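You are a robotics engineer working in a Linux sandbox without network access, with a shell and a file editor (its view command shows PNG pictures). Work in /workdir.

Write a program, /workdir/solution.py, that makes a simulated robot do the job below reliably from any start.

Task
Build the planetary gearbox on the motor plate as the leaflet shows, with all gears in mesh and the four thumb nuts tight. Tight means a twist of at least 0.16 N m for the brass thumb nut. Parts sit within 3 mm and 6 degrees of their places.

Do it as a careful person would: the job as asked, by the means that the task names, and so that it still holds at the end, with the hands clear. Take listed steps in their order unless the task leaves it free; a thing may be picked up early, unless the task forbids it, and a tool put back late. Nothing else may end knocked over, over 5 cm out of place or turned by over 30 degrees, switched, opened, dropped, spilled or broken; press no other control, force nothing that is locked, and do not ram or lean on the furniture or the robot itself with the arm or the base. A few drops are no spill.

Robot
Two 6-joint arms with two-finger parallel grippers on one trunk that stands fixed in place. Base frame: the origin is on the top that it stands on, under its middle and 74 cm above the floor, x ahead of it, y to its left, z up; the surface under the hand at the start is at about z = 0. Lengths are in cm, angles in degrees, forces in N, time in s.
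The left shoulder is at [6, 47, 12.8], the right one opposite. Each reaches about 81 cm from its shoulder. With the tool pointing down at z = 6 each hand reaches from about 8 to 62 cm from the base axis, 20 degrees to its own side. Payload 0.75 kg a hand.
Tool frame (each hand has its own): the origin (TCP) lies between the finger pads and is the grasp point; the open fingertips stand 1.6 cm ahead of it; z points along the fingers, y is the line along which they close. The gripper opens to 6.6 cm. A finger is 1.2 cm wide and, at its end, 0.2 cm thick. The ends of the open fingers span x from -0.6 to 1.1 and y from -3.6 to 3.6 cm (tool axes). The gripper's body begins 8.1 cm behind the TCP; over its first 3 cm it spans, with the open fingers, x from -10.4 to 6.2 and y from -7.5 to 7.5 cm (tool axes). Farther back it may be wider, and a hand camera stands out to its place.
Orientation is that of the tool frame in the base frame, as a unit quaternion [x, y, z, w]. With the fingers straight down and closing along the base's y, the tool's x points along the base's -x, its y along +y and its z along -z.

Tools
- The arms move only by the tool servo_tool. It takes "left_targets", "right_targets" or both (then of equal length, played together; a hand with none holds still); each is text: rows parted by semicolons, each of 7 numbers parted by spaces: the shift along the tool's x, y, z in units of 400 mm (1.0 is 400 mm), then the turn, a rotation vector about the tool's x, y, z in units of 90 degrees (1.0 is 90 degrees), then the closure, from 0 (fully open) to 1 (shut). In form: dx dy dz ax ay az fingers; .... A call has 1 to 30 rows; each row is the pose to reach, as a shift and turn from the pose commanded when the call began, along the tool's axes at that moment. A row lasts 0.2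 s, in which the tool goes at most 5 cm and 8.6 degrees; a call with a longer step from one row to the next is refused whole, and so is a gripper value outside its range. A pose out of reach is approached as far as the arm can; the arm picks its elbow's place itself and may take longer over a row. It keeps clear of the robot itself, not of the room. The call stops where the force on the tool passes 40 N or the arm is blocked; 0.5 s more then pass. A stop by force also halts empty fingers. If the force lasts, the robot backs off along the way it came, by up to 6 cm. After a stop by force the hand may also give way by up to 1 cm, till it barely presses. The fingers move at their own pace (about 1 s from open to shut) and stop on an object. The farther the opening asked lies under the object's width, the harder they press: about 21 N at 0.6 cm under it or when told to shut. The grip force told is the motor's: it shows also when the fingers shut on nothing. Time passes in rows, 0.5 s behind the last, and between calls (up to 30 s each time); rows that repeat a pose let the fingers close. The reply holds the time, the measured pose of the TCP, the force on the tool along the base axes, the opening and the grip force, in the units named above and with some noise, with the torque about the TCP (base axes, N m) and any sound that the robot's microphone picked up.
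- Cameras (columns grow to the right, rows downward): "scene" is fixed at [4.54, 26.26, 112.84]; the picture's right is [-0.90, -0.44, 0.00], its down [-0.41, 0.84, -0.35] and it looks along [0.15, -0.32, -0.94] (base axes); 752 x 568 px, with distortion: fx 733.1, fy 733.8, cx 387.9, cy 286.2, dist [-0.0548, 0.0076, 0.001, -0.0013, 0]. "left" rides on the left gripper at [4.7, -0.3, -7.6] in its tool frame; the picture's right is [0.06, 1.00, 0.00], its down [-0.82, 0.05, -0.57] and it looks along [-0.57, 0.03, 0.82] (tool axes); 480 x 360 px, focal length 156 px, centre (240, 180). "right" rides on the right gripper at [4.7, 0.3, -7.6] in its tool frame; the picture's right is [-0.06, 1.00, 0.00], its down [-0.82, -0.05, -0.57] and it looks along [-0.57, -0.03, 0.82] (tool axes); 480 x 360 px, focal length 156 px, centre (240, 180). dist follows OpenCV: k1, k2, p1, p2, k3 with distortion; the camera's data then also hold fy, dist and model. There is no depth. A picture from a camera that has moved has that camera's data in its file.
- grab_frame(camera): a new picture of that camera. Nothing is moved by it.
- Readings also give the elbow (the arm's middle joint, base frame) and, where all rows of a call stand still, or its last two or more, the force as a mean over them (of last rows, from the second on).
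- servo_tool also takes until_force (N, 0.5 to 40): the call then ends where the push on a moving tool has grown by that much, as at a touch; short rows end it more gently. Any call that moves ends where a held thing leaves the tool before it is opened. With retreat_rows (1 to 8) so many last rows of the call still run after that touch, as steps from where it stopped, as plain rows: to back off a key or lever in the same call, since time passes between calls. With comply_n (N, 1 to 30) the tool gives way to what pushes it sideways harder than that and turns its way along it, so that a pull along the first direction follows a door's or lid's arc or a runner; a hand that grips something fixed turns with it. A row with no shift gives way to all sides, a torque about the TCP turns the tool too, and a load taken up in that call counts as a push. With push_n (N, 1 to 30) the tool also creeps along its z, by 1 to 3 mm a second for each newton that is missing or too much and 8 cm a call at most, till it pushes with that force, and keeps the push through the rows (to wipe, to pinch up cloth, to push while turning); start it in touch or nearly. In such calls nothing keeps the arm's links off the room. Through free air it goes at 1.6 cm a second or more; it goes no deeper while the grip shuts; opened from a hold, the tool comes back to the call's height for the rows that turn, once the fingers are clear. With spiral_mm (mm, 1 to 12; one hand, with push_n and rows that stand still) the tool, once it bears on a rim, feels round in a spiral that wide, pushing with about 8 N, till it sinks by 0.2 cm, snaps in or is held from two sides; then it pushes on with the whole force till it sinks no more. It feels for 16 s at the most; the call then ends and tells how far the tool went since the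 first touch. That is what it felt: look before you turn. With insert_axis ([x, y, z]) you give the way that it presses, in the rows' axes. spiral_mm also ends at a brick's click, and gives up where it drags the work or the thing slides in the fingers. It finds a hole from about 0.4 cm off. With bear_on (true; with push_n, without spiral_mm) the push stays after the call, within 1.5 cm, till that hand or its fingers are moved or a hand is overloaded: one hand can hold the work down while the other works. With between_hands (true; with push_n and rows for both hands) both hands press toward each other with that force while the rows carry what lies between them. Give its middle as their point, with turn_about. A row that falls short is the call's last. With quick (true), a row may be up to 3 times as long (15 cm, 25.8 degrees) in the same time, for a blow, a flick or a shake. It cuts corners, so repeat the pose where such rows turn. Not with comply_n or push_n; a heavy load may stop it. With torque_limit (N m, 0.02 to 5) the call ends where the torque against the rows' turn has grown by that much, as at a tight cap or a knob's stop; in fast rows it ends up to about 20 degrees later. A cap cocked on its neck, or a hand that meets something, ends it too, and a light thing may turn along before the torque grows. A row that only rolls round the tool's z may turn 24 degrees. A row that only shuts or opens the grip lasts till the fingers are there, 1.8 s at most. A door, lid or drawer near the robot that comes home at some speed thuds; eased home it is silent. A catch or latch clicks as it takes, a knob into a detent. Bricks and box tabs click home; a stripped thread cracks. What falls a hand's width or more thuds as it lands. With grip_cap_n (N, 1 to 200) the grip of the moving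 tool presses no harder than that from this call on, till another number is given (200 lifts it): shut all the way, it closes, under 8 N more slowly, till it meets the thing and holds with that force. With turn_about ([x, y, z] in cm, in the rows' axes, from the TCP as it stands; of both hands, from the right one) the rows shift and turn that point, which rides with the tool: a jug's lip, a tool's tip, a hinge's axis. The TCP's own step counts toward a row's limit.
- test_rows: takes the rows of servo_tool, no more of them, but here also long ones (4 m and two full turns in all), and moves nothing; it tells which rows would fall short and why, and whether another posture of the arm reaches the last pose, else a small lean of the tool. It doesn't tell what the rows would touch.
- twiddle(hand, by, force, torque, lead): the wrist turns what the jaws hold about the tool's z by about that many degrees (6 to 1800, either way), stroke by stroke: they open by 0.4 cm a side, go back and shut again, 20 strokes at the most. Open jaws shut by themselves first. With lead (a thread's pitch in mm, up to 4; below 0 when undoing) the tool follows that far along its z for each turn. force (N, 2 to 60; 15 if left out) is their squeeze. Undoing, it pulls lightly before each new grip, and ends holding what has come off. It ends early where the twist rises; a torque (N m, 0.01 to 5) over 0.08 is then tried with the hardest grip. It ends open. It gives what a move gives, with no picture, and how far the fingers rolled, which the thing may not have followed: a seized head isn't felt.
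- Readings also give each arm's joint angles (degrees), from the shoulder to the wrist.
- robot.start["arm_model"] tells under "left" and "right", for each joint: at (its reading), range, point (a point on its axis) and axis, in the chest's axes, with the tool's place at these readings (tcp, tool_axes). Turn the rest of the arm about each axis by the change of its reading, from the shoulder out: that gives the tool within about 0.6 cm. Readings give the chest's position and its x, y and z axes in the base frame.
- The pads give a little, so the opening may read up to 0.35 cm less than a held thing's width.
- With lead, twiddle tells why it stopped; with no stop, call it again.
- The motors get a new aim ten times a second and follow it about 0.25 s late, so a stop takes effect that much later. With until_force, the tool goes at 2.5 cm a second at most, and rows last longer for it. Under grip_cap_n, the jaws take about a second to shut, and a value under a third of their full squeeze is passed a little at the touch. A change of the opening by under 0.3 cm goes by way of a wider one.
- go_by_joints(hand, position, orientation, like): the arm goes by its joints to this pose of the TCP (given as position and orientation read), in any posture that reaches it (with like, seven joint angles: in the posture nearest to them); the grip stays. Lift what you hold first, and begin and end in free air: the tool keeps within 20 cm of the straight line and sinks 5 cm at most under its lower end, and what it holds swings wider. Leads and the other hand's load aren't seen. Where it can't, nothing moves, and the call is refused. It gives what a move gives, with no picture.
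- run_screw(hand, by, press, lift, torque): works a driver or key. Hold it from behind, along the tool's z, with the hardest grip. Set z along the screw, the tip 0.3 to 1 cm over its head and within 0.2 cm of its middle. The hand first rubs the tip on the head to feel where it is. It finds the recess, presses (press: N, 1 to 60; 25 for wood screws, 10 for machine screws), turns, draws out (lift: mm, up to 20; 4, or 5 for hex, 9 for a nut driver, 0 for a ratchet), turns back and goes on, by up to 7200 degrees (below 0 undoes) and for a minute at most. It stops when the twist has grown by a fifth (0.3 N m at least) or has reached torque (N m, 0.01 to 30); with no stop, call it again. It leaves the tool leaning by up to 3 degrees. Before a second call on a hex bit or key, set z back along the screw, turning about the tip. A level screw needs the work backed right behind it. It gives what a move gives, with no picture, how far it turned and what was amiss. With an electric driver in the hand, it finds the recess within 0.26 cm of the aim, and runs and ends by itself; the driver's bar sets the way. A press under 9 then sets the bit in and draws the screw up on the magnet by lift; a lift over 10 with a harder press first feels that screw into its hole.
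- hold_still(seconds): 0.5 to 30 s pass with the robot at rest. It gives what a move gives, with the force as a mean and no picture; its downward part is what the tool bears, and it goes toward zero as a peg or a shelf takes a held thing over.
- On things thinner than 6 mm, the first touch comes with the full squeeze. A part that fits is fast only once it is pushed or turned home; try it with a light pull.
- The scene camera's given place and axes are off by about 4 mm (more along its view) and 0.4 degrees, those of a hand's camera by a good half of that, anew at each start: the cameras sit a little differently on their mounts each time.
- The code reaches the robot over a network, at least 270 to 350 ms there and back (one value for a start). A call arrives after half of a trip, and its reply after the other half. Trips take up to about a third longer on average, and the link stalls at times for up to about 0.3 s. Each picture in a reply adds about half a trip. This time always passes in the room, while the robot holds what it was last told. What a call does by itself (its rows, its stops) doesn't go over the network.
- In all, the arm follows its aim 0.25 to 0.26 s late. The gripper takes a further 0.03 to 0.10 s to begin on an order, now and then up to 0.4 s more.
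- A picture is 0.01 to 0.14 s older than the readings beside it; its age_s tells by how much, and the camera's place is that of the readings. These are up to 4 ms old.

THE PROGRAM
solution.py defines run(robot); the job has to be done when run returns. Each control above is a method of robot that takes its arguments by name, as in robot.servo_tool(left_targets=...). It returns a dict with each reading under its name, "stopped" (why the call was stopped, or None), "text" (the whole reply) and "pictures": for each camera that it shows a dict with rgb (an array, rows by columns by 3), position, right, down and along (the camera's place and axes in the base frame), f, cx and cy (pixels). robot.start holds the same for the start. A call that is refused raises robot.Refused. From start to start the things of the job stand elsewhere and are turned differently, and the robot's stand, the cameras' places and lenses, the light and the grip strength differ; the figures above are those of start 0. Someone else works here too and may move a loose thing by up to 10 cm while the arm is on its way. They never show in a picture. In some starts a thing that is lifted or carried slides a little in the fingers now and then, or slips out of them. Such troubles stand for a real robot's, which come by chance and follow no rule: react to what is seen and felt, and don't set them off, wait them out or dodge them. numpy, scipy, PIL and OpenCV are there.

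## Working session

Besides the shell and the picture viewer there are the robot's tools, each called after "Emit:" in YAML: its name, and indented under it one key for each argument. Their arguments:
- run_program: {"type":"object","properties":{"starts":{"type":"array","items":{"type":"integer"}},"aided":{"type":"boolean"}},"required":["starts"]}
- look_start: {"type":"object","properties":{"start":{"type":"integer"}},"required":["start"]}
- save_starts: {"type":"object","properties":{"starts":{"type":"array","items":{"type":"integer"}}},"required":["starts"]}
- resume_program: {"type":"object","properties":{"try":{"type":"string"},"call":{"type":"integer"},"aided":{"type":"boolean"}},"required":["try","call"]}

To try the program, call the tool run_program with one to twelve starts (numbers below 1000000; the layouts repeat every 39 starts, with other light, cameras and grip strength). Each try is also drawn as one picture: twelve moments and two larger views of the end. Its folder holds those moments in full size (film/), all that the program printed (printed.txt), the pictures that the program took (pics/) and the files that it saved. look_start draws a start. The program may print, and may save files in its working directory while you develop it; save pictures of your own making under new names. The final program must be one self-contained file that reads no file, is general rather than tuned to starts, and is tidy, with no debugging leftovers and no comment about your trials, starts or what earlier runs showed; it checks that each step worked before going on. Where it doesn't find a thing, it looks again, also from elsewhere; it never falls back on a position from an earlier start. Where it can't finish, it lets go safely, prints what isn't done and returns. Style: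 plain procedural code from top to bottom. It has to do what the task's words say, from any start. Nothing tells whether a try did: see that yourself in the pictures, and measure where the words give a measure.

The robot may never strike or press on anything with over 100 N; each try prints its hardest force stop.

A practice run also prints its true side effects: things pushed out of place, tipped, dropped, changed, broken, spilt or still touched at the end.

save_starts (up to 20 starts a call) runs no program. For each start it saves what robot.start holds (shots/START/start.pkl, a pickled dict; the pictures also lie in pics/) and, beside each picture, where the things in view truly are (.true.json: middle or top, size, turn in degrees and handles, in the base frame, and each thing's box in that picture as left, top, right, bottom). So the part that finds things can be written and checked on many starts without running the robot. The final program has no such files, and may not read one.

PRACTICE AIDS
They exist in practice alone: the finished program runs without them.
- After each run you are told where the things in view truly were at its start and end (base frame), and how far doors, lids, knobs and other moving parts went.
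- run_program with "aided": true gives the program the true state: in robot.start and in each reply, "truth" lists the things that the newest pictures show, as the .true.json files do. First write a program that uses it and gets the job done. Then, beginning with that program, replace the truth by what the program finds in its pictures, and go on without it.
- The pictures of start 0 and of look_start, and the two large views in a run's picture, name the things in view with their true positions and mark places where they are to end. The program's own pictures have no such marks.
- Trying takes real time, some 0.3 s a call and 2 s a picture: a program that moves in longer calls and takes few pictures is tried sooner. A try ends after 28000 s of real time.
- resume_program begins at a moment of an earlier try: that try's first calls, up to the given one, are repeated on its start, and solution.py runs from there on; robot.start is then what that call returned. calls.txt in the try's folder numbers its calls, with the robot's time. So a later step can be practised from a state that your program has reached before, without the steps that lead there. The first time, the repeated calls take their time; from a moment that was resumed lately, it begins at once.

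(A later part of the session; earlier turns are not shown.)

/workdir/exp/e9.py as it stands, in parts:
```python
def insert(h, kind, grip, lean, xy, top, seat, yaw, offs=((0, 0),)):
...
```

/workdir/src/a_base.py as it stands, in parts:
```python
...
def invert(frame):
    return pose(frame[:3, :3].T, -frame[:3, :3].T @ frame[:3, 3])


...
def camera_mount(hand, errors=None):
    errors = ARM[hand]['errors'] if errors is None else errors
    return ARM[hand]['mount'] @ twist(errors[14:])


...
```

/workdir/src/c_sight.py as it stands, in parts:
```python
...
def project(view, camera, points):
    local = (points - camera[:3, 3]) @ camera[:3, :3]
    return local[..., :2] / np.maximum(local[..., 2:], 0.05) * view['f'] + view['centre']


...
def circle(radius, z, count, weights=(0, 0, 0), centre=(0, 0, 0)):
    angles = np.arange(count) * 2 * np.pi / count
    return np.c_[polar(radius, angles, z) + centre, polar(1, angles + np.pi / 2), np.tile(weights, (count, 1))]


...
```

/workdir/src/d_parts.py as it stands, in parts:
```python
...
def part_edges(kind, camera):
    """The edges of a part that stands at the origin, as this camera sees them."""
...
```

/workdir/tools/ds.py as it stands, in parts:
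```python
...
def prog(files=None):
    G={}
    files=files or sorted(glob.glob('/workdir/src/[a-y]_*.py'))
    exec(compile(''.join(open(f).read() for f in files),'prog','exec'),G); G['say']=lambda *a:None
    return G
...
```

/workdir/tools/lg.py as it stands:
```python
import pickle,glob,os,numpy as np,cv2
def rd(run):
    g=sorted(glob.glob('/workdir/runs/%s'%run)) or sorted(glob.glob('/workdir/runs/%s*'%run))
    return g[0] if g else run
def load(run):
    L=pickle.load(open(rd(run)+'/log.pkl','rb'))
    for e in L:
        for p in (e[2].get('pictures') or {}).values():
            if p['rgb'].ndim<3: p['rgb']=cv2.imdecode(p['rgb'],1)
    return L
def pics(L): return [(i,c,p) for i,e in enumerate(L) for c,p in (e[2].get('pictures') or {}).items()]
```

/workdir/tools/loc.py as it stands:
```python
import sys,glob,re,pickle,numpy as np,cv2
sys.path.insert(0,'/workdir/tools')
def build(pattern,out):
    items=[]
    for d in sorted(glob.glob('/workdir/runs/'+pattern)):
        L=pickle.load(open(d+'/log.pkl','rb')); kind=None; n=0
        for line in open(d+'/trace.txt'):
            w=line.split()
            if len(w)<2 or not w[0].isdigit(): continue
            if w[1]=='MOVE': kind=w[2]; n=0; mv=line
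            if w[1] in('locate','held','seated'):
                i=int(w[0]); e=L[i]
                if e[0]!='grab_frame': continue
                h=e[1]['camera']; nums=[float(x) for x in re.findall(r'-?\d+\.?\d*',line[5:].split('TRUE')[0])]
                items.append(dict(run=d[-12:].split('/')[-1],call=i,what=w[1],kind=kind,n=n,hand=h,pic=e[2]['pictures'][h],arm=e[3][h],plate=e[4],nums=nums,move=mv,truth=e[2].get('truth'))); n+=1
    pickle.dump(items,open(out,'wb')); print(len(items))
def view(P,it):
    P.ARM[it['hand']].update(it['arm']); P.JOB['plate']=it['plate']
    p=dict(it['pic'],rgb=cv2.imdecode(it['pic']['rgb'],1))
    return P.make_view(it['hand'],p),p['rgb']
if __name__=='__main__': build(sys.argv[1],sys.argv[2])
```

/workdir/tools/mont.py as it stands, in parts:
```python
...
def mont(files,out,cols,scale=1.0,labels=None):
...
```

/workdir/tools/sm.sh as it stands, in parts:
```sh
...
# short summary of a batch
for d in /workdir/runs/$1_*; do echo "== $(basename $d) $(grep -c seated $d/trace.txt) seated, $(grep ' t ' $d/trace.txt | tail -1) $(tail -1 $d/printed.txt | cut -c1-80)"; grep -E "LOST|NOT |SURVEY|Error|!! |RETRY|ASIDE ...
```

```bash
cd /workdir; awk '$1>=530' runs/028_start57/trace.txt | cut -c1-260 | head -50; echo ======; awk '$1>=555' runs/028_start56/trace.txt | cut -c1-200 | head -50
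```

```text
 531    twists [0.05 0.09 0.12 0.13 0.15 0.2  0.28 0.28]
 534    plate [-0.11  0.04 -0.1   0.05 -0.04 -0.01] 3 0.89 87
 534    seated [ 0.02 -0.02 -0.04] 0.76 TRUE [31.1, 7.7] yaw 85.0 tilt 0 z 10.7
 534 t 1069.5
 534 MOVE nut [19.75 49.92] left (-10, 0) [15. -3.  0.] 7.0 TRUE [31.1, 7.7] yaw 85.0 tilt 0 z 10.7
 537 !! servo_tool None {'left hand out of reach, approached as far as the arm can': "row 3 (row 3: the arm would meet the robot's body; short by 3.3 cm and 0.0 degrees)"}
 539 !! servo_tool None {'left hand out of reach, approached as far as the arm can': "row 10 (row 10: the arm would meet the robot's body; short by 3.2 cm and 0.0 degrees)"}
 539 t 1082.8
 539 MOVE nut [19.75 49.92] left (-30, 0) [15.  6.  0.] 8.3 TRUE [31.1, 7.7] yaw 85.0 tilt 0 z 10.7
 541 !! servo_tool None {'left hand out of reach, approached as far as the arm can': "row 5 (row 5: the arm would meet the robot's body; short by 1.1 cm and 0.0 degrees)"}
 542 !! servo_tool None {'left hand out of reach, approached as far as the arm can': "row 11 (row 11: the arm would meet the robot's body; short by 2.7 cm and 0.0 degrees)"}
 542 t 1090.5
 542 MOVE nut [19.75 49.92] left (-20, 0) [15.  0.  0.] 9.5 TRUE [31.1, 7.7] yaw 85.0 tilt 0 z 10.7
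 544 !! servo_tool None {'left hand out of reach, approached as far as the arm can': "row 1 (row 1: the arm would meet the robot's body; short by 0.3 cm and 3.0 degrees)"}
 546 !! servo_tool None {'left hand out of reach, approached as far as the arm can': "row 12 (row 12: the arm would meet the robot's body; short by 2.8 cm and 0.0 degrees)"}
 546 t 1098.0
 546 MOVE nut [19.75 49.92] left (-10, 0) [15. -3.  0.] 11.0 TRUE [31.1, 7.7] yaw 85.0 tilt 0 z 10.7
 548 !! servo_tool None {'left hand out of reach, approached as far as the arm can': "row 1 (row 1: the arm would meet the robot's body; short by 0.6 cm and 3.0 degrees)"}
 550 !! servo_tool None {'left hand out of reach, approached as far as the arm can': "row 10 (row 10: the arm would meet the robot's body; short by 3.3 cm and 0.0 degrees)"}
 550 t 1105.2
 550 MOVE nut [19.75 49.92] left (-30, 0) [15.  6.  0.] 12.3 TRUE [31.1, 7.7] yaw 85.0 tilt 0 z 10.7
 552 !! servo_tool None {'left hand out of reach, approached as far as the arm can': "row 5 (row 5: the arm would meet the robot's body; short by 1.1 cm and 0.0 degrees)"}
 553 !! servo_tool None {'left hand out of reach, approached as far as the arm can': "row 11 (row 11: the arm would meet the robot's body; short by 2.5 cm and 0.0 degrees)"}
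 553 t 1112.6
 553 MOVE nut [19.75 49.92] left (-20, 0) [15.  0.  0.] 13.5 TRUE [31.1, 7.7] yaw 85.0 tilt 0 z 10.7
 555 !! servo_tool None {'left hand out of reach, approached as far as the arm can': "row 1 (row 1: the arm would meet the robot's body; short by 0.3 cm and 3.0 degrees)"}
 557 !! servo_tool None {'left hand out of reach, approached as far as the arm can': "row 12 (row 12: the arm would meet the robot's body; short by 2.7 cm and 0.0 degrees)"}
 557 t 1120.0
 557 MOVE nut [19.75 49.92] left (20, 0) [15.  6.  0.] 14.6 TRUE [31.1, 7.7] yaw 85.0 tilt 0 z 10.7
 559 !! servo_tool None {'left hand out of reach, approached as far as the arm can': "row 12 (row 12: the arm would meet the robot's body; short by 0.1 cm and 7.0 degrees)"}
 562 !! servo_tool None {'left hand out of reach, approached as far as the arm can': "row 1 (row 1: the arm would meet the robot's body; short by 3.0 cm and 0.0 degrees)"}
 562 t 1132.4
 562 MOVE nut [19.75 49.92] left (-10, 0) [15. -3.  0.] 16.0 TRUE [31.1, 7.7] yaw 85.0 tilt 0 z 10.7
 565 !! servo_tool None {'left hand out of reach, approached as far as the arm can': "row 5 (row 5: the arm would meet the robot's body; short by 0.8 cm and 0.0 degrees)"}
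 567 !! servo_tool None {'left hand out of reach, approached as far as the arm can': "row 10 (row 10: the arm would meet the robot's body; short by 3.3 cm and 0.0 degrees)"}
 567 t 1145.1
 567 MOVE nut [19.75 49.92] left (-30, 0) [15.  6.  0.] 17.3 TRUE [31.1, 7.7] yaw 85.0 tilt 0 z 10.7
 569 !! servo_tool None {'left hand out of reach, approached as far as the arm can': "row 5 (row 5: the arm would meet the robot's body; short by 1.2 cm and 0.0 degrees)"}
 571 !! servo_tool None {'left hand out of reach, approached as far as the arm can': "row 11 (row 11: the arm would meet the robot's body; short by 2.5 cm and 0.0 degrees)"}
 571 t 1153.2
 571 MOVE nut [19.75 49.92] left (30, 0) [15.  6.  0.] 18.5 TRUE [31.1, 7.7] yaw 85.0 tilt 0 z 10.7
 574 !! servo_tool None {'left hand out of reach, approached as far as the arm can': "row 9 (row 9: the arm would meet the robot's body; short by 2.6 cm and 0.0 degrees)"}
 576 !! servo_tool None {'left hand out of reach, approached as far as the arm can': "row 10 (row 10: the arm would meet the robot's body; short by 2.6 cm and 0.0 degrees)"}
 576 t 1166.6
 576 MOVE nut [19.75 49.92] left (-20, 0) [15.  0.  0.] 19.5 TRUE [31.1, 7.7] yaw 85.0 tilt 0 z 10.7
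 578 !! servo_tool None {'left hand out of reach, approached as far as the arm can': "row 5 (row 5: the arm would meet the robot's body; short by 0.1 cm and 6.0 degrees)"}
 581 !! servo_tool None {'left hand out of reach, approached as far as the arm can': "row 8 (row 8: the arm would meet the robot's body; short by 3.0 cm and 0.0 degrees)"}
 581 t 1178.8
 581 MOVE nut [19.75 49.92] left (20, 0) [15.  6.  0.] 20.6 TRUE [31.1, 7.7] yaw 85.0 tilt 0 z 10.7
 583 !! servo_tool None {'left hand out of reach, approached as far as the arm can': "row 12 (row 12: the arm would meet the robot's body; short by 0.1 cm and 7.0 degrees)"}
======
 555    twists [0.02 0.09 0.13 0.15 0.2  0.23 0.26 0.28]
 558    plate [ 0.09 -0.06 -0.02  0.02  0.04  0.01] 3 0.88 91
 558    seated [-0.03  0.07  0.18] 0.89 TRUE [30.8, 7.7] yaw 121.0 tilt 0 z 10.7
 558 t 1102.5
 558 MOVE nut [21.02 48.81] left (0, 0) 2 0.4 TRUE [30.8, 7.7] yaw 121.0 tilt 0 z 10.7
 562    locate [20.47 49.58  0.08] 362.8 0.16 120 120 by [-0.55  0.77  0.08]
 562    NOT THERE
 564    look round 0 1
 566    look round 100 1
 569    look round -100 1
 569 t 1126.2
 569 SURVEY
 601 t 1184.3
 601 SURVEY
 632 t 1240.1
 632 SURVEY
 663 t 1294.2
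 663 t 1294.2
 663 t 1294.2
 663 t 1294.2
 663 t 1294.2
 663 t 1294.2
 663 t 1294.2
 663 t 1294.2
 663 t 1294.2
 663 t 1294.2
 663 t 1294.2
 663 t 1294.2
 663 t 1294.2
 663 t 1294.2
 663 t 1294.2
 663 t 1294.2
 663 t 1294.2
 663 t 1294.2
 663 t 1294.2
```

```bash
cd /workdir; grep -E "above" runs/028_start53/trace.txt | cut -c1-100; head -30 runs/028_start53/trace.txt | cut -c1-200; for s in 40 42 44 46 48 51 52 55 56 57 58; do echo $s $(grep above runs/028_start$s/trace.txt | sed 's/.*\[[0-9. ]* \([0-9.]*\) *\] TRUE.*/\1/' | tr '\n' ' '); done
```

```text
  72    above [0.05 2.8 ] TRUE [33.5, -0.1] yaw -114.0 tilt 1 z 8.7
  89    above [0.11 6.14] TRUE [30.9, -2.7] yaw 120.0 tilt 1 z 12.1
 106    above [0.05 6.11] TRUE [36.2, -2.7] yaw -144.0 tilt 0 z 11.9
 124    above [0.06 6.26] TRUE [30.8, 2.6] yaw -95.0 tilt 1 z 12.2
 144    above [0.09 6.24] TRUE [36.2, 2.8] yaw -1.0 tilt 0 z 12.1
 162    above [0.06 1.91] TRUE [30.9, 2.7] yaw -111.0 tilt 2 z 7.6
 181    above [0.04 2.23] TRUE [30.9, -2.7] yaw -121.0 tilt 0 z 7.9
 199    above [0.06 1.82] TRUE [36.1, -2.6] yaw -169.0 tilt 1 z 7.3
 217    above [0.07 1.92] TRUE [36.0, 2.5] yaw -139.0 tilt 2 z 7.8
 237    above [0.1  1.81] TRUE [33.5, 0.1] yaw -21.0 tilt 1 z 7.5
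 255    above [0.03 6.4 ] TRUE [36.1, -2.7] yaw 179.0 tilt 1 z 12.3
 272    above [0.1  6.31] TRUE [30.8, -2.8] yaw 7.0 tilt 0 z 12.3
 275    above [0.21 6.31] TRUE [30.7, -2.9] yaw 7.0 tilt 0 z 12.3
 292    above [0.04 5.66] TRUE [30.8, 2.6] yaw 78.0 tilt 1 z 11.6
 312    above [0.11 5.22] TRUE [36.5, 2.6] yaw -143.0 tilt 3 z 11.5
  38 left plate [33.5   1.75  0.  ] [-2.88  2.06 -2.69 -0.15 -1.38 -0.62] 4 0.98
  40 left plate [34.92 -0.09  0.  ] [-0.48  1.87 -1.79 -0.32 -0.04 -0.02] 4 0.98
  43 left plate [34.82  0.17  0.  ] [-0.35  0.69 -1.1  -0.19 -0.2  -0.19] 4 0.97
  45 left plate [34.96 -0.    0.  ] [-0.16  0.79 -1.09  0.08 -0.06  0.08] 4 0.91
  47 left plate [34.58  0.24  0.  ] [-0.04  0.38  0.17 -0.08 -0.12 -0.19] 4 0.85
  47 left [ 0.14  0.33  0.01  0.14 -2.71 -3.04] [34.6  -0.01 -0.  ]
  51 right plate [34.35  0.99  0.  ] [ 1.76  3.43  0.93 -1.42  0.84  0.23] 4 0.98
  53 right plate [34.28 -0.06  0.  ] [-0.42  1.3  -0.13 -0.68 -0.07 -0.06] 4 0.99
  56 right plate [33.94 -0.24  0.  ] [-0.2   0.71 -1.09  0.24  0.05  0.05] 4 0.98
  58 right plate [33.99 -0.45  0.  ] [-0.14  1.43 -0.55 -0.53  0.08  0.11] 4 0.9
  60 right plate [33.9  -0.42  0.  ] [ 0.09  1.22 -1.08 -0.56  0.21  0.11] 4 0.82
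  60 right [-2.63 -0.51  0.54  3.71  2.02 -1.71] [33.81 -0.39 -0.02]
  60 t 114.1
  60 MOVE sun [ 29.42 -15.34] right (0, 0) 0 1.4 TRUE [29.4, -15.1] yaw -137.0 tilt 0 z 0.0
  62    locate [ 29.4  -15.3   -0.23] 60.6 0.61 56 56 by [-0.03  0.04 -0.23]
  64    locate [ 29.36 -15.34  -0.13] 60.6 0.98 56 56 by [-0.03 -0.04  0.1 ]
  67    held [ 0.03  0.14 -0.    0.07 -0.01  0.09] 0.97 1.67 
  69    plate [ 0.1  -0.14 -0.09  0.04 -0.02 -0.01] 3 0.97 134
  69    held [ 0.24  0.66 -0.    0.01  0.01 -0.07] 0.97 1.67 
  72    plate [ 0.06 -0.08 -0.03  0.03 -0.03  0.  ] 4 0.97 123
  72    held [-0.01  0.11 -0.   -0.01  0.    0.01] 0.97 1.67 
  72    above [0.05 2.8 ] TRUE [33.5, -0.1] yaw -114.0 tilt 1 z 8.7
  73    worked [0.02 1.62] [-0.2, 0.3, 0.8]
  75    plate [ 0.05 -0.04 -0.06  0.   -0.   -0.01] 3 0.95 78
  75    held [ 0.16  0.4   0.    0.    0.   -0.02] 0.94 1.67 
  75    down [0.06 0.03] [3.9, 8.2, 0.3] TRUE [33.5, 0.0] yaw -114.0 tilt 1 z 6.0
  78    plate [ 0.05 -0.09 -0.04  0.04 -0.    0.  ] 4 0.99 144
  78    seated [-0.   -0.01  0.  ] 0.77 TRUE [33.5, 0.0] yaw -114.0 tilt 0 z 6.0
  78 t 143.4
  78 MOVE bearing [ 11.09 -29.56] right (0, 0) 2 0.2 TRUE [11.5, -29.6] yaw 154.0 tilt 0 z 0.0
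40 2.78 6.19 5.89 5.75 1.82 1.84 1.86 2.05 1.97 2.16 1.69 5.84 6.15 6.12 6.41 6.44 6.16 5.99 6.23 5.78
42 2.77 6.32 6.26 6.17 6.31 1.84 1.95 1.76 2.01 1.88 6.44 6.29 6.28 6.25 6.39 6.22 6.26 6.14 6.43
44 2.84 6.17 6.24 6.16 6.03 1.96 1.94 1.77 2.41 1.95 1.79 1.94 1.86 1.82 1.49 1.75 6.23 5.48 6.16 6.21 6.23 6.4 6.27
46 2.78 6.02 6.14 6.22 1.96 1.89 1.85 1.87 1.68 6.22 6.15 6.22 6.13 6.17 6.19 6.27 6.14 6.51
48 3.07 6.07 6.21 6.06 1.98 1.95 2.03 2.33 2.09 1.78 6.32 6.11 6.45 6.35 6.35 6.27 6.08 6.42 6.06 6.39 6.28 6.34 6.14 6.18 6.17 6.22
51 2.79 6.07 6.14 6.14 6.18 1.93 1.81 1.93 1.95 1.83 6.22 6.22 6.21 6.09 5.95 6.23 6.1 6.15 6.14
52 2.97 5.86 5.67 5.95 1.98 1.72 1.92 2.02 1.82 5.97 6.28 6.24 6.84 6.37 6.32 6.17 6.25 6.12 6.15 6.18
55 2.91 6.18 6.27 6.34 6.21 2.04 1.93 2.11 1.72 1.54 6.16 6.19 6.27 6.12 5.66 6.12 6.19 6.31 6.33 6.31 6.09 6.05
56 2.84 5.37 5.81 6.45 6.23 1.88 1.88 2.08 1.82 1.93 6.39 6.18 5.77 6.17 6.02 6.45 6.25
57 2.85 6.11 6.24 6.24 6.32 1.75 2.03 1.96 2.06 1.85 6.16 6.35 6.21 6.32 6.22 6.19 6.23
58 2.88 6.18 5.91 6.21 6.11 1.92 1.87 1.95 2.02 2.28 2.21 1.96 1.84 1.91 1.99 2.14 1.76 6.29 6.17 6.13 6.28 6.24 6.28 6.15 6.24
```

```bash
cd /workdir; cat > tools/t30.py <<'E'
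import sys; sys.path.insert(0,'/workdir/tools')
from ds import *
G=prog(); L=load(sys.argv[1]); a,b=int(sys.argv[2]),int(sys.argv[3]); h=sys.argv[4]
class R: start=L[0][2]
G['set_up'](R)
for i in range(a,b+1):
    e=L[i]
    if e[0]=='grab_frame': print(i,'pic'); continue
    r=e[2]; q=G['inverse'](h,G['read_pose'](r,h))
    nxt=L[i+1][3][h]['command']; qc=G['inverse'](h,nxt)
    n=len(e[1].get(h+'_targets','').split(';'))
    print(i,e[0][:5],n,r['clock'],'pos',np.array(r[h+'_position']),'cmd',nxt[:3,3],'dq',np.degrees(q-qc),'q',np.degrees(q).round(0),'F',r[h+'_wrist_force'],r[h+'_grip_width'])
E
python tools/t30.py 028_start53 299 314 right
```

```text
299 servo 20 512.1 pos [44.7  -1.    7.06] cmd [44.86 -0.71  8.01] dq [-0.1   1.11 -0.44  0.07  1.    0.26] q [ 48.  59.  24.   6.  93. 109.] F [-4.8, -6.1, 0.2] 2.68
300 servo 1 513.1 pos [44.73 -0.97  7.08] cmd [44.86 -0.71  8.01] dq [-0.07  1.09 -0.44 -0.02  0.88  0.27] q [ 48.  59.  24.   6.  93. 109.] F [-5.1, -5.4, 0.0] 2.68
301 pic
302 servo 6 515.9 pos [45.03 -0.65  2.55] cmd [45.01 -0.5   3.1 ] dq [-0.03  1.1  -1.16 -0.25  0.91  0.36] q [ 48.  60.  31.   6.  85. 108.] F [1.6, 1.7, 1.6] 2.68
303 pic
304 servo 3 518.0 pos [44.93 -0.75  1.88] cmd [45.01 -0.5   3.1 ] dq [-0.03  1.31 -0.33 -0.22  0.34  0.12] q [ 48.  60.  32.   6.  84. 107.] F [5.2, 5.6, 5.4] 1.16
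305 servo 4 519.6 pos [44.88 -0.86  4.15] cmd [45.08 -0.56  5.29] dq [-0.05  0.44  1.25  0.01 -0.28 -0.08] q [ 48.  60.  27.   6.  89. 108.] F [-5.5, -6.0, -1.9] 1.16
306 pic
307 servo 20 525.4 pos [36.94 -3.82 16.44] cmd [36.9  -3.88 18.25] dq [ 0.05  2.09 -0.24 -0.17  0.4   0.33] q [ 56.  49.  24.  -4. 113.   3.] F [5.0, 6.6, 2.0] 1.16
308 servo 20 530.2 pos [35.11  3.09 16.18] cmd [35.14  3.25 16.87] dq [-0.    1.08 -0.8  -0.17  1.09  0.06] q [  63.   50.   24.   -9.  100. -133.] F [-2.9, -3.3, -1.2] 1.16
309 servo 1 531.3 pos [35.11  3.09 16.17] cmd [35.14  3.25 16.87] dq [-0.    1.05 -0.73 -0.17  1.04  0.06] q [  63.   50.   24.   -9.  100. -133.] F [-2.5, -2.8, -0.9] 1.16
310 pic
311 servo 3 533.5 pos [35.42  3.61 13.88] cmd [35.26  3.74 15.31] dq [-0.21  1.69 -0.6   0.04  0.63 -0.07] q [  63.   52.   25.  -10.   97. -132.] F [2.4, 4.3, 5.8] 1.16
312 pic
313 servo 12 537.5 pos [35.49  3.76 13.87] cmd [35.39  3.76 14.5 ] dq [-0.06  0.36  0.5  -0.07 -0.46 -0.03] q [  63.   52.   25.  -10.   97. -132.] F [-1.5, -3.5, 1.0] 1.16
314 servo 6 539.6 pos [35.79  3.8  13.56] cmd [35.39  3.84 12.18] dq [-0.29 -0.51 -1.54 -0.22  0.84 -0.25] q [  63.   44.   40.  -10.   85. -131.] F [1.6, 1.4, 17.5] 1.18
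```

```bash
cd /workdir; cat > tools/t31.py <<'E'
import sys,re; sys.path.insert(0,'/workdir/tools')
from ds import *
G=prog(); rows=[]
for d in sorted(glob.glob('/workdir/runs/028_*')):
    L=pickle.load(open(d+'/log.pkl','rb'))
    class R: start=L[0][2]
    G['set_up'](R); kind=None
    for line in open(d+'/trace.txt'):
        w=line.split()
        if len(w)>2 and w[1]=='MOVE': kind=w[2]
        if len(w)>2 and w[1]=='above':
            i=int(w[0]); h=L[i][1]['camera']; z=float(re.findall(r'-?\d+\.?\d*',line[5:])[1])
            j=i-1; k=j-1
            while L[k][0]=='grab_frame': k-=1
            q=G['inverse'](h,G['read_pose'](L[j][2],h)); q0=G['inverse'](h,G['read_pose'](L[k][2],h))
            qc=G['inverse'](h,L[j+1][3][h]['command']); qc0=G['inverse'](h,L[j][3][h]['command'])
            n=len(L[j][1][h+'_targets'].split(';'))
            load=np.sin(q[1]+G['ELBOW_BEND'])+0.95*np.sin(q[1]+q[2])
            rows.append((d[-2:],i,kind,z-G['PARTS'][kind]['entry']-0.6,n,load,np.degrees(q-qc)[[1,2,4]],np.degrees(q0-qc0)[[1,2,4]],np.degrees(qc-qc0)[[1,2,4]],np.degrees(q-q0)[[1,2,4]]))
rows.sort(key=lambda r:r[3])
for r in rows[:18]+rows[100:106]+rows[-8:]: print(r[0],r[1],r[2][:4],'%.2f'%r[3],r[4],'%.2f'%r[5],'dq',r[6],'dq0',r[7],'dcmd',r[8],'moved',r[9])
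E
python tools/t31.py
```

```text
53 312 spac -1.04 3 1.82 dq [ 1.69 -0.6   0.63] dq0 [ 1.05 -0.73  1.04] dcmd [ 1.06  1.12 -1.9 ] moved [ 1.71  1.26 -2.31]
56 103 bear -0.89 3 1.79 dq [ 1.48  1.49 -0.97] dq0 [-0.74  3.78 -1.88] dcmd [-2.34  5.96 -4.04] moved [-0.11  3.67 -3.13]
44 322 spac -0.78 3 1.78 dq [ 1.08  1.43 -0.67] dq0 [0.49 0.44 0.09] dcmd [-0.68  3.98 -2.85] moved [-0.09  4.97 -3.61]
53 292 spac -0.60 3 1.80 dq [ 1.96  0.57 -0.23] dq0 [ 0.42  0.76 -0.06] dcmd [-1.43  4.3  -3.25] moved [ 0.12  4.11 -3.41]
55 342 spac -0.60 6 1.64 dq [2.03 0.99 0.  ] dq0 [ 0.31  0.43 -0.05] dcmd [-2.75 -7.57  8.15] moved [-1.03 -7.01  8.2 ]
52 123 bear -0.59 3 1.73 dq [ 0.24  1.35 -0.54] dq0 [-0.26  2.08 -0.93] dcmd [ 0.01  3.58 -2.82] moved [ 0.51  2.85 -2.43]
40 158 bear -0.51 3 1.74 dq [ 0.84  1.   -0.4 ] dq0 [-0.02  1.67 -0.5 ] dcmd [-0.91  4.44 -3.4 ] moved [-0.06  3.76 -3.3 ]
56 368 spac -0.49 6 1.49 dq [2.08 0.59 0.14] dq0 [0.54 0.09 0.14] dcmd [-3.28 -6.86  8.13] moved [-1.73 -6.35  8.13]
40 557 nut -0.48 4 1.70 dq [ 0.43  0.76 -0.22] dq0 [1.14 0.65 0.17] dcmd [ 0.76  4.64 -4.19] moved [ 0.05  4.74 -4.58]
44 252 plan -0.46 6 1.70 dq [ 0.46  0.84 -0.54] dq0 [ 2.34 -0.44  0.57] dcmd [ 1.77  8.36 -8.29] moved [-0.12  9.63 -9.4 ]
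56 122 bear -0.45 3 1.80 dq [ 0.88  0.54 -0.14] dq0 [ 1.73 -1.05  0.85] dcmd [ 0.84  3.07 -2.27] moved [-0.01  4.66 -3.26]
40 283 spac -0.42 3 1.64 dq [ 0.46  0.52 -0.07] dq0 [-0.05  1.83 -0.97] dcmd [-0.34  4.15 -3.66] moved [ 0.17  2.84 -2.76]
55 257 ring -0.41 6 1.68 dq [0.59 0.21 0.16] dq0 [ 0.77 -0.41  0.46] dcmd [ 0.14  7.99 -8.13] moved [-0.03  8.61 -8.43]
52 106 bear -0.40 3 1.64 dq [ 1.36  0.37 -0.19] dq0 [ 0.81  0.66 -0.39] dcmd [-0.51  2.93 -2.47] moved [ 0.03  2.63 -2.27]
40 126 bear -0.37 3 1.73 dq [0.63 0.17 0.19] dq0 [ 0.6   0.69 -0.25] dcmd [ 0.25  3.1  -2.36] moved [ 0.28  2.58 -1.92]
57 277 spac -0.36 3 1.68 dq [1.67 0.23 0.14] dq0 [ 0.33  1.05 -0.21] dcmd [-1.27  3.85 -3.15] moved [ 0.08  3.04 -2.81]
58 111 bear -0.35 2 1.80 dq [0.37 0.65 0.09] dq0 [0.7  0.33 0.35] dcmd [ 0.28  2.14 -1.47] moved [-0.05  2.47 -1.73]
51 331 brac -0.31 3 1.47 dq [ 0.7   0.45 -0.01] dq0 [ 0.54  0.32 -0.16] dcmd [-0.09  2.37 -2.84] moved [ 0.07  2.5  -2.69]
55 89 bear -0.08 3 1.65 dq [ 0.42 -0.03  0.36] dq0 [ 0.11  1.3  -0.2 ] dcmd [ 0.42  2.94 -2.59] moved [ 0.73  1.61 -2.03]
56 335 spac -0.08 3 1.38 dq [ 0.02  0.51 -0.1 ] dq0 [0.32 0.43 0.2 ] dcmd [ 0.75  1.48 -1.78] moved [ 0.45  1.56 -2.08]
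58 94 bear -0.08 3 1.67 dq [ 2.02  0.48 -0.11] dq0 [ 0.29  1.49 -0.67] dcmd [-2.36  4.75 -4.27] moved [-0.62  3.74 -3.71]
42 80 sun -0.08 5 1.53 dq [ 0.48 -0.17  0.39] dq0 [1.58 0.04 0.34] dcmd [ 2.18  5.08 -6.  ] moved [ 1.08  4.87 -5.95]
46 273 plan -0.08 6 1.35 dq [ 0.35 -0.03  0.28] dq0 [ 0.27  0.26 -0.12] dcmd [ 2.05  5.54 -7.58] moved [ 2.12  5.25 -7.18]
58 212 plan -0.08 6 1.75 dq [ 1.86  0.26 -0.12] dq0 [ 2.38 -0.27  0.53] dcmd [-0.76 10.36 -9.22] moved [-1.28 10.89 -9.87]
48 72 sun 0.22 5 1.74 dq [ 1.06 -0.01  0.06] dq0 [ 2.01  0.3  -0.  ] dcmd [ 0.12  8.1  -7.24] moved [-0.83  7.79 -7.18]
46 602 nut 0.25 3 1.23 dq [0.12 0.04 0.25] dq0 [ 0.16  1.03 -0.09] dcmd [ 0.85  2.56 -2.71] moved [ 0.81  1.56 -2.37]
58 280 plan 0.26 2 1.60 dq [1.84 0.06 0.24] dq0 [-0.53 -0.14  0.56] dcmd [-3.07  0.68 -0.25] moved [-0.7   0.88 -0.57]
53 181 plan 0.28 6 1.64 dq [ 0.52 -0.51  0.72] dq0 [ 2.09 -0.19  0.43] dcmd [ 2.56  6.92 -7.71] moved [ 0.99  6.6  -7.41]
58 277 plan 0.33 3 1.60 dq [ 1.92  0.83 -0.22] dq0 [ 0.53 -0.05  0.19] dcmd [-2.13 -2.41  2.35] moved [-0.73 -1.52  1.94]
48 219 plan 0.38 6 1.75 dq [ 1.16 -0.73  0.54] dq0 [ 2.43 -0.34  0.53] dcmd [ 0.51  9.57 -8.84] moved [-0.76  9.18 -8.83]
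44 219 plan 0.46 6 1.69 dq [0.37 0.08 0.34] dq0 [ 0.43 -0.1   0.17] dcmd [ 0.08  8.1  -8.07] moved [ 0.02  8.28 -7.9 ]
52 316 spac 0.58 2 1.65 dq [ 1.39  1.1  -0.34] dq0 [ 0.08  0.58 -0.31] dcmd [-2.87 -0.47  0.3 ] moved [-1.55  0.05  0.27]
```

```bash
cd /workdir; cat > tools/t32.py <<'E'
import sys,re; sys.path.insert(0,'/workdir/tools')
from ds import *
G=prog(); rows=[]
for d in sorted(glob.glob('/workdir/runs/028_*')):
    L=pickle.load(open(d+'/log.pkl','rb'))
    class R: start=L[0][2]
    G['set_up'](R); kind=None
    for i in range(60,len(L)):
        if L[i][0]=='grab_frame' and L[i-1][0]=='servo_tool':
            h=L[i][1]['camera']
            if h=='scene': continue
            arm=G['ARM'][h]
            q=G['inverse'](h,G['read_pose'](L[i-1][2],h))
            qp=G['inverse'](h,G['shifted'](G['given_camera'](L[i][2]['pictures'][h]),-arm['camera shift'])@G['invert'](arm['drawn mount']))
            rows.append(np.degrees(qp-q))
rows=np.array(rows); print(len(rows),np.percentile(abs(rows),[50,90,99,100],axis=0))
E
python tools/t32.py; python tools/t30.py 028_start56 96 105 left;python tools/t30.py 028_start56 96 105 right
```

```text
1854 [[0.03 0.07 0.1  0.07 0.12 0.06]
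 [0.08 0.18 0.29 0.17 0.28 0.16]
 [0.2  0.34 0.66 0.27 0.5  0.29]
 [0.38 0.7  1.38 0.37 0.79 0.58]]
96 pic
97 servo 1 188.2 pos [27.65 49.02 23.88] cmd [27.4  49.05 24.34] dq [-0.03  0.78  0.31 -0.12 -0.55  0.24] q [  4. -27. 114.   1.  93.  -4.] F [1.7, -0.1, 0.4] 6.58
98 servo 1 189.8 pos [27.64 49.02 23.87] cmd [27.4  49.05 24.34] dq [-0.03  0.76  0.34 -0.12 -0.56  0.24] q [  4. -27. 114.   1.  93.  -4.] F [1.1, 0.8, -0.6] 6.58
99 pic
100 servo 1 194.9 pos [27.6  49.02 23.87] cmd [27.4  49.05 24.34] dq [-0.02  0.68  0.4  -0.12 -0.54  0.25] q [  4. -27. 114.   1.  93.  -4.] F [1.1, -0.2, 0.2] 6.58
101 pic
102 servo 1 196.9 pos [27.61 49.02 23.88] cmd [27.4  49.05 24.34] dq [-0.02  0.7   0.37 -0.12 -0.52  0.25] q [  4. -27. 114.   1.  93.  -4.] F [1.1, 0.0, -0.3] 6.58
103 pic
104 servo 1 200.7 pos [27.59 49.02 23.88] cmd [27.4  49.05 24.34] dq [-0.02  0.67  0.39 -0.12 -0.51  0.14] q [  4. -27. 114.   1.  93.  -4.] F [0.8, 1.0, -0.4] 6.58
105 servo 1 202.8 pos [27.59 49.02 23.88] cmd [27.4  49.05 24.34] dq [-0.02  0.67  0.39 -0.12 -0.51  0.14] q [  4. -27. 114.   1.  93.  -4.] F [0.1, 0.1, 0.0] 6.58
96 pic
97 servo 3 188.2 pos [ 47.51 -32.75   1.71] cmd [ 47.6  -32.46   2.01] dq [-0.4   0.23  0.27  0.2  -0.08 -0.56] q [19. 26. 95.  0. 60. -0.] F [1.2, 0.5, 5.2] 2.05
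98 servo 4 189.8 pos [ 47.39 -32.82   4.25] cmd [ 48.09 -32.55   6.01] dq [ 0.04  1.77  0.84 -0.21  0.08  0.14] q [19. 23. 94. -0. 64. -0.] F [0.1, -0.7, -2.5] 2.05
99 pic
100 servo 17 194.9 pos [30.89  2.23 14.76] cmd [31.14  2.39 15.97] dq [ 0.05 -0.74  3.78  0.28 -1.88 -0.01] q [ 63.  47.  32.   0. 102.  19.] F [-3.3, -7.3, -2.3] 2.05
101 pic
102 servo 3 196.9 pos [31.14  2.25 12.98] cmd [31.19  2.25 15.18] dq [ 0.09  1.48  1.49 -0.11 -0.97  0.03] q [63. 47. 35.  0. 99. 19.] F [3.7, 9.3, 1.3] 2.05
103 pic
104 servo 12 200.7 pos [31.16  2.31 12.33] cmd [31.16  2.34 13.4 ] dq [-0.02  0.44  1.25 -0.01 -0.93  0.05] q [63. 47. 36.  0. 98. 19.] F [1.2, 3.2, 1.5] 2.05
105 servo 6 202.8 pos [31.1   2.19  7.59] cmd [31.19  2.41  9.84] dq [ 0.05  2.22  0.2  -0.19  0.01  0.22] q [63. 45. 49.  0. 87. 19.] F [4.2, 7.5, -0.6] 2.05
```

```bash
cd /workdir; cat > tools/t33.py <<'E'
import sys,re; sys.path.insert(0,'/workdir/tools')
from ds import *
G=prog(); rows=[]
for d in sorted(glob.glob('/workdir/runs/028_*')):
    L=pickle.load(open(d+'/log.pkl','rb'))
    class R: start=L[0][2]
    G['set_up'](R); kind=None
    for j in range(60,len(L)-1):
        if L[j][0]!='servo_tool' or L[j][2]['stopped']: continue
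        h='left' if 'left_targets' in L[j][1] else 'right'
        k=j-1
        while L[k][0]=='grab_frame': k-=1
        txt=L[j][1][h+'_targets'].split(';')
        c0=L[j][3][h]['command']; Q=[G['inverse'](h,c0)]
        for t in txt:
            v=np.array(t.split(),float); Q.append(G['inverse'](h,c0@G['twist'](np.r_[v[3:6]*np.pi/2,v[:3]*40])))
        q=G['inverse'](h,G['read_pose'](L[j][2],h)); q0=G['inverse'](h,G['read_pose'](L[k][2],h))
        rows.append(dict(run=d[-2:],j=j,h=h,Q=np.degrees(Q),q=np.degrees(q),q0=np.degrees(q0),F=L[j][2][h+'_wrist_force'],w=L[j][2][h+'_grip_width'],pos=L[j][2][h+'_position'],pic=L[j+1][0]=='grab_frame',sure=L[j][3][h]['sure']))
pickle.dump(rows,open('mv.pkl','wb')); print(len(rows))
E
python tools/t33.py; cat > tools/t34.py <<'E'
import pickle,numpy as np,cv2
R=[r for r in pickle.load(open('/workdir/mv.pkl','rb')) if r['pic'] and r['sure'] and r['pos'][2]>10.5 and r['q'][2]<60]
img=np.full((500,1500,3),255,np.uint8)
for n,j in enumerate((1,2,4)):
    cv2.line(img,(n*500,250),(n*500+490,250),(0,0,0)); cv2.line(img,(n*500+250,0),(n*500+250,500),(0,0,0))
    for t in range(-4,5): cv2.line(img,(n*500+245,250-t*50),(n*500+255,250-t*50),(0,0,0))
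    for r in R:
        x=np.clip(r['Q'][-1][j]-r['q0'][j],-9.8,9.8); y=r['q'][j]-r['Q'][-1][j]
        c=(255,0,0) if len(r['Q'])<8 else (0,0,255)
        cv2.circle(img,(int(n*500+250+x*25),int(250-y*50)),2,c,-1)
cv2.imwrite('/workdir/view/a.png',img); print(len(R))
E
rm -f view/a.png; python tools/t34.py
```

```text
4754
450
```

View /workdir/view/a.png

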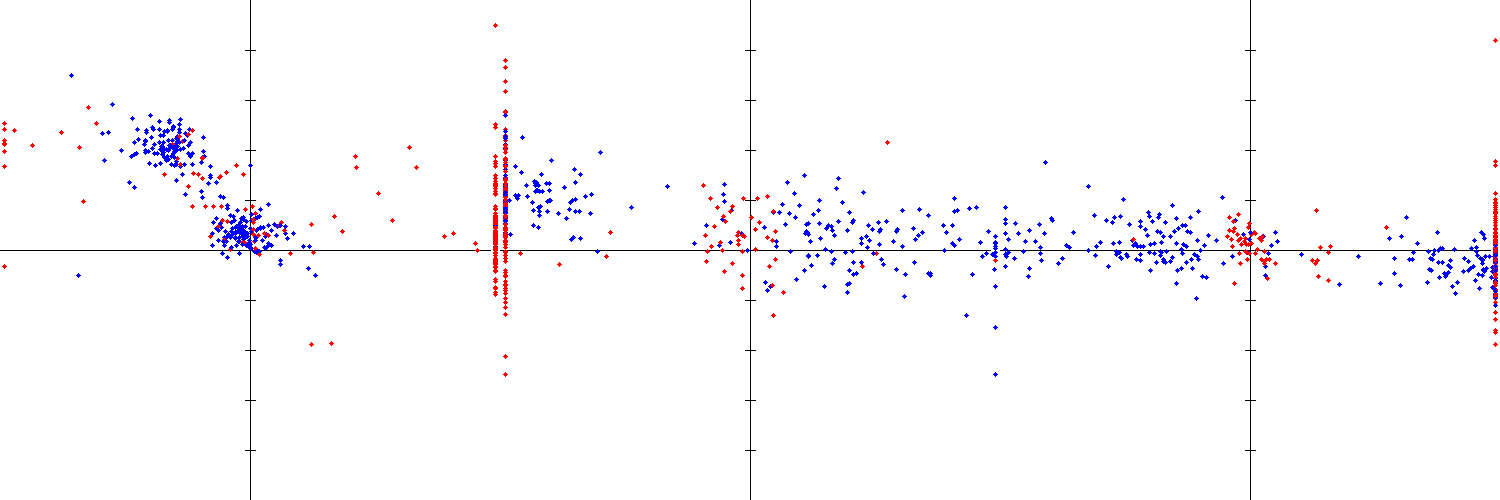

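```bash
cd /workdir; python tools/loc.py '028_*' loc28.pkl; cat tools/t25.py; cat tools/mont.py
```

```text
1746
import sys; sys.path.insert(0,'/workdir/tools')
from ds import *; import loc,types,re,copy
G=prog(); P=types.SimpleNamespace(**G)
items=pickle.load(open('/workdir/loc20.pkl','rb'))
R=[]
for n,it in enumerate(items):
    if it['what']!='held' or (n+1<len(items) and items[n+1]['what']=='seated' and it['kind']!='nut') : continue
    v,rgb=loc.view(P,it); held=P.ARM[it['hand']]['held']=copy.deepcopy(it['arm']['held'])
    R.append((P.fit_held(it['hand'],v,[.2,.1,.2]),it,held,v['f'],v['centre']))
R.sort(key=lambda r:r[0]); ims=[];lab=[]
for k in P.PARTS: print(k,np.percentile([r[0] for r in R if r[1]['kind']==k],[0,3,10,50]))
for sh,it,held,f,c0 in R[:14]:
    v,rgb=loc.view(P,it); cam=P.invert(held['grip'])@P.camera_mount(it['hand'])
    px=P.project(v,cam,P.part_edges(it['kind'],cam)[:,:3]); c=px.mean(0).round().astype(int); Rr=int(np.ptp(px,axis=0).max()*.6)+8
    crop=cv2.getRectSubPix(rgb,(2*Rr+1,2*Rr+1),(float(c[0]),float(c[1])))[...,::-1]; S=220/(2*Rr+1)
    crop=cv2.resize(crop,(220,220),interpolation=cv2.INTER_CUBIC)
    for p in px[::2]: cv2.circle(crop,tuple(((p-c+Rr+.5)*S-.5).round().astype(int)),1,(255,0,255),-1)
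    ims.append(crop); lab.append('%s %d %.2f'%(it['run'][-7:].strip('_sart'),it['call'],sh))
mont(ims,'/workdir/view/a.png',7,1,lab)
import sys,cv2,numpy as np
def mont(files,out,cols,scale=1.0,labels=None):
    ims=[cv2.imread(f) if isinstance(f,str) else f for f in files]
    ims=[cv2.resize(i,None,fx=scale,fy=scale,interpolation=cv2.INTER_CUBIC if scale>1 else cv2.INTER_AREA) for i in ims]
    h=max(i.shape[0] for i in ims);w=max(i.shape[1] for i in ims)
    rows=(len(ims)+cols-1)//cols
    M=np.zeros((rows*h,cols*w,3),np.uint8)
    for k,i in enumerate(ims):
        i=i.copy()
        if labels: cv2.putText(i,str(labels[k]),(4,14),0,0.5,(0,255,255),1)
        M[k//cols*h:k//cols*h+i.shape[0],k%cols*w:k%cols*w+i.shape[1]]=i
    cv2.imwrite(out,M)
if __name__=='__main__':
    out,cols,scale=sys.argv[1],int(sys.argv[2]),float(sys.argv[3])
    mont(sys.argv[4:],out,cols,scale,[f[-30:] for f in sys.argv[4:]])
```

```bash
cd /workdir; cat > tools/t35.py <<'E'
import sys; sys.path.insert(0,'/workdir/tools')
from ds import *; import loc,types,re,copy
G=prog(); P=types.SimpleNamespace(**G)
items=pickle.load(open('/workdir/loc28.pkl','rb'))
ims=[];lab=[]
for run,a,b in (('53',306,317),('53',288,295),('42',290,345),('55',318,345)):
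  for it in items:
    if it['what']=='held' and it['run'].endswith(run) and a<=it['call']<=b and it['kind']=='spacer':
        held=it['arm']['held']
        v,rgb=loc.view(P,it); cam=P.invert(held['grip'])@P.camera_mount(it['hand'])
        px=P.project(v,cam,P.part_edges(it['kind'],cam)[:,:3]); c=np.array([240,188]); Rr=30
        c=px.mean(0).round().astype(int)
        crop=cv2.getRectSubPix(rgb,(2*Rr+1,2*Rr+1),(float(c[0]),float(c[1])))[...,::-1]; S=200/(2*Rr+1)
        crop=np.uint8(255*(cv2.resize(crop,(200,200),interpolation=cv2.INTER_CUBIC)/255.)**.7)
        for p in px[::2]: cv2.circle(crop,tuple(((p-c+Rr+.5)*S-.5).round().astype(int)),1,(255,0,255),-1)
        ims.append(crop); lab.append('%s %d %.2f'%(run,it['call'],it['nums'][6]))
mont(ims[:32],'/workdir/view/a.png',8,1,lab)
E
rm -f view/a.png; python tools/t35.py
```

```text
(no output)
```

View /workdir/view/a.png

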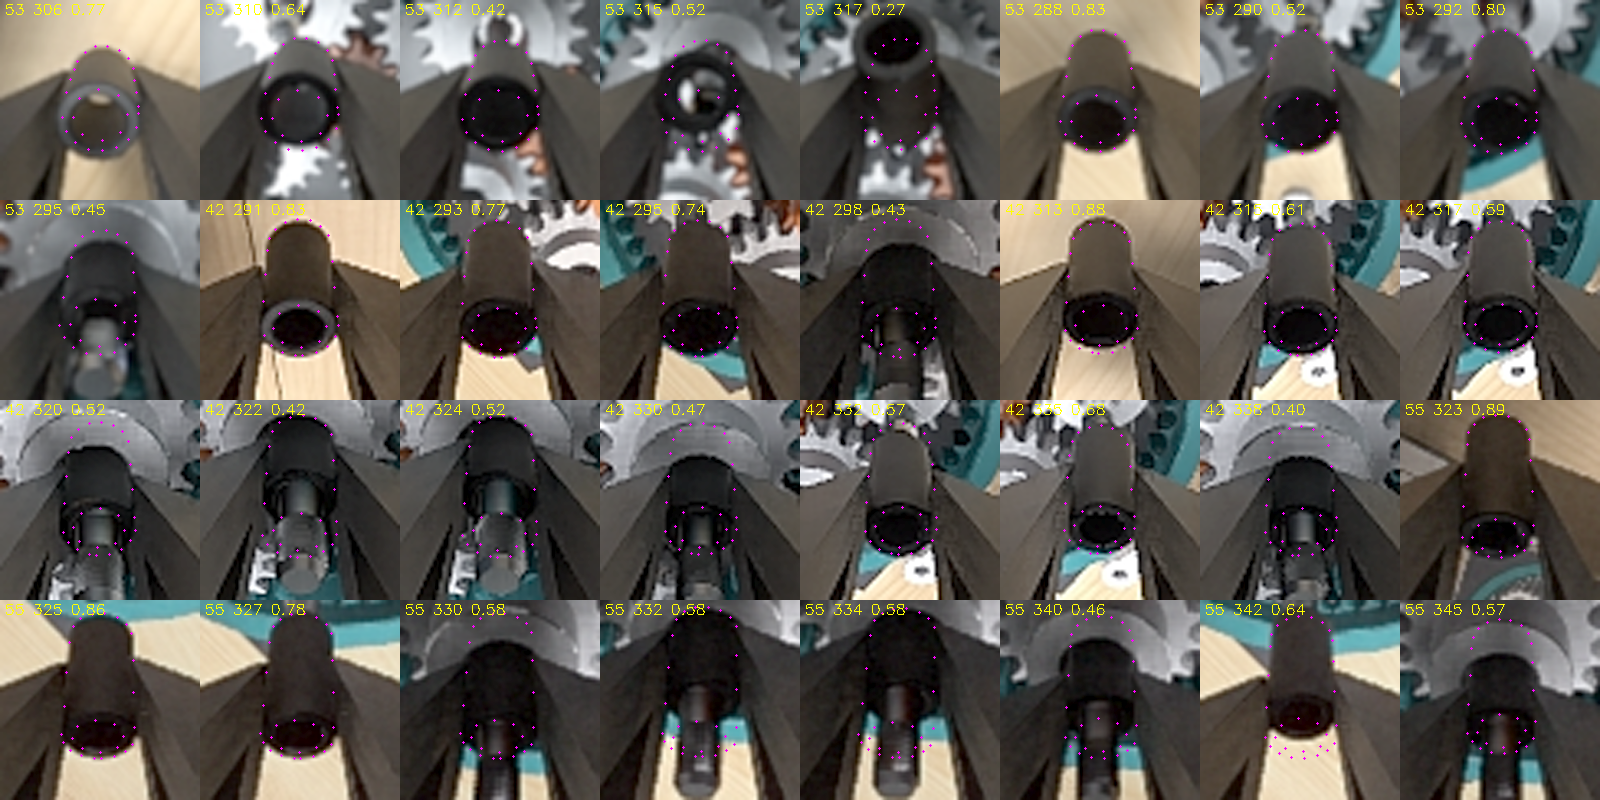

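```bash
cd /workdir; cat > tools/t36.py <<'E'
import sys,re; sys.path.insert(0,'/workdir/tools')
from ds import *
G=prog(); rows=[]
for d in sorted(glob.glob('/workdir/runs/'+sys.argv[1]+'_*')):
    L=pickle.load(open(d+'/log.pkl','rb')); kind=None
    for line in open(d+'/trace.txt'):
        w=line.split()
        if len(w)>2 and w[1]=='MOVE': kind=w[2]; first=True; h=w[5] if w[5] in('left','right') else [x for x in w if x in('left','right')][0]
        if len(w)>2 and w[1]=='locate': il=int(w[0]); zl=float(re.findall(r'-?\d+\.?\d*',line[5:])[2])
        if len(w)>2 and w[1]=='above' and first and 'TRUE' in line:
            first=False
            n=[float(x) for x in re.findall(r'-?\d+\.?\d*',line[5:])]
            a,b=G['read_pose'](L[il-1][2],h),G['read_pose'](L[il+1][2],h)
            sink=(G['invert'](a)@b)[:3,3]
            rows.append((kind,d[-2:],int(w[0]),n[1]-(n[-1]-5.75),sink[2],sink[0],zl,n[-2]))
for k in G['PARTS']:
    R=[r for r in rows if r[0]==k]; A=np.array([r[3:] for r in R])
    print(k,len(R),'err mean %.2f sd %.2f min %.2f max %.2f'%(A[:,0].mean(),A[:,0].std(),A[:,0].min(),A[:,0].max()),'sink mean %.2f sd %.2f max %.2f'%(A[:,1].mean(),A[:,1].std(),A[:,1].max()),'corr %.2f'%np.corrcoef(A[:,0],A[:,1])[0,1],'x sd %.2f'%A[:,2].std())
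for r in sorted(rows,key=lambda r:-abs(r[3]))[:12]: print(r[:3],np.array(r[3:]))
E
python tools/t36.py 028
```

```text
sun 12 err mean -0.14 sd 0.07 min -0.28 max -0.06 sink mean 0.10 sd 0.09 max 0.34 corr -0.17 x sd 0.04
bearing 48 err mean -0.11 sd 0.08 min -0.31 max 0.16 sink mean 0.05 sd 0.05 max 0.21 corr -0.06 x sd 0.05
planet 50 err mean 0.07 sd 0.12 min -0.13 max 0.46 sink mean 0.08 sd 0.06 max 0.23 corr 0.02 x sd 0.04
ring 12 err mean 0.04 sd 0.05 min -0.02 max 0.13 sink mean 0.09 sd 0.05 max 0.18 corr -0.31 x sd 0.04
spacer 49 err mean -0.19 sd 0.15 min -0.94 max -0.02 sink mean 0.07 sd 0.13 max 0.65 corr -0.27 x sd 0.06
brace 11 err mean 0.02 sd 0.06 min -0.08 max 0.17 sink mean 0.08 sd 0.05 max 0.20 corr -0.41 x sd 0.04
nut 43 err mean 6.63 sd 5.71 min -0.03 max 12.17 sink mean 0.07 sd 0.06 max 0.20 corr -0.20 x sd 0.05
('nut', '48', 428) [12.17  0.05  0.01  0.07  0.  ]
('nut', '44', 484) [12.15  0.11  0.02 -0.1   0.  ]
('nut', '55', 423) [12.08  0.05  0.02  0.03  0.  ]
('nut', '55', 473) [12.06  0.05 -0.02  0.1   0.  ]
('nut', '46', 467) [12.02  0.03  0.06  0.11  0.  ]
('nut', '52', 378) [12.    0.05  0.04  0.13  0.  ]
('nut', '44', 430) [11.98  0.05  0.   -0.1   0.  ]
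('nut', '51', 364) [11.98  0.07  0.03 -0.02  0.  ]
('nut', '42', 501) [11.95  0.08  0.02  0.08  0.  ]
('nut', '44', 375) [11.95  0.11  0.04  0.06  0.  ]
('nut', '46', 410) [11.94  0.04 -0.   -0.07  0.  ]
('nut', '48', 537) [11.93 -0.01 -0.04  0.11  0.  ]
```

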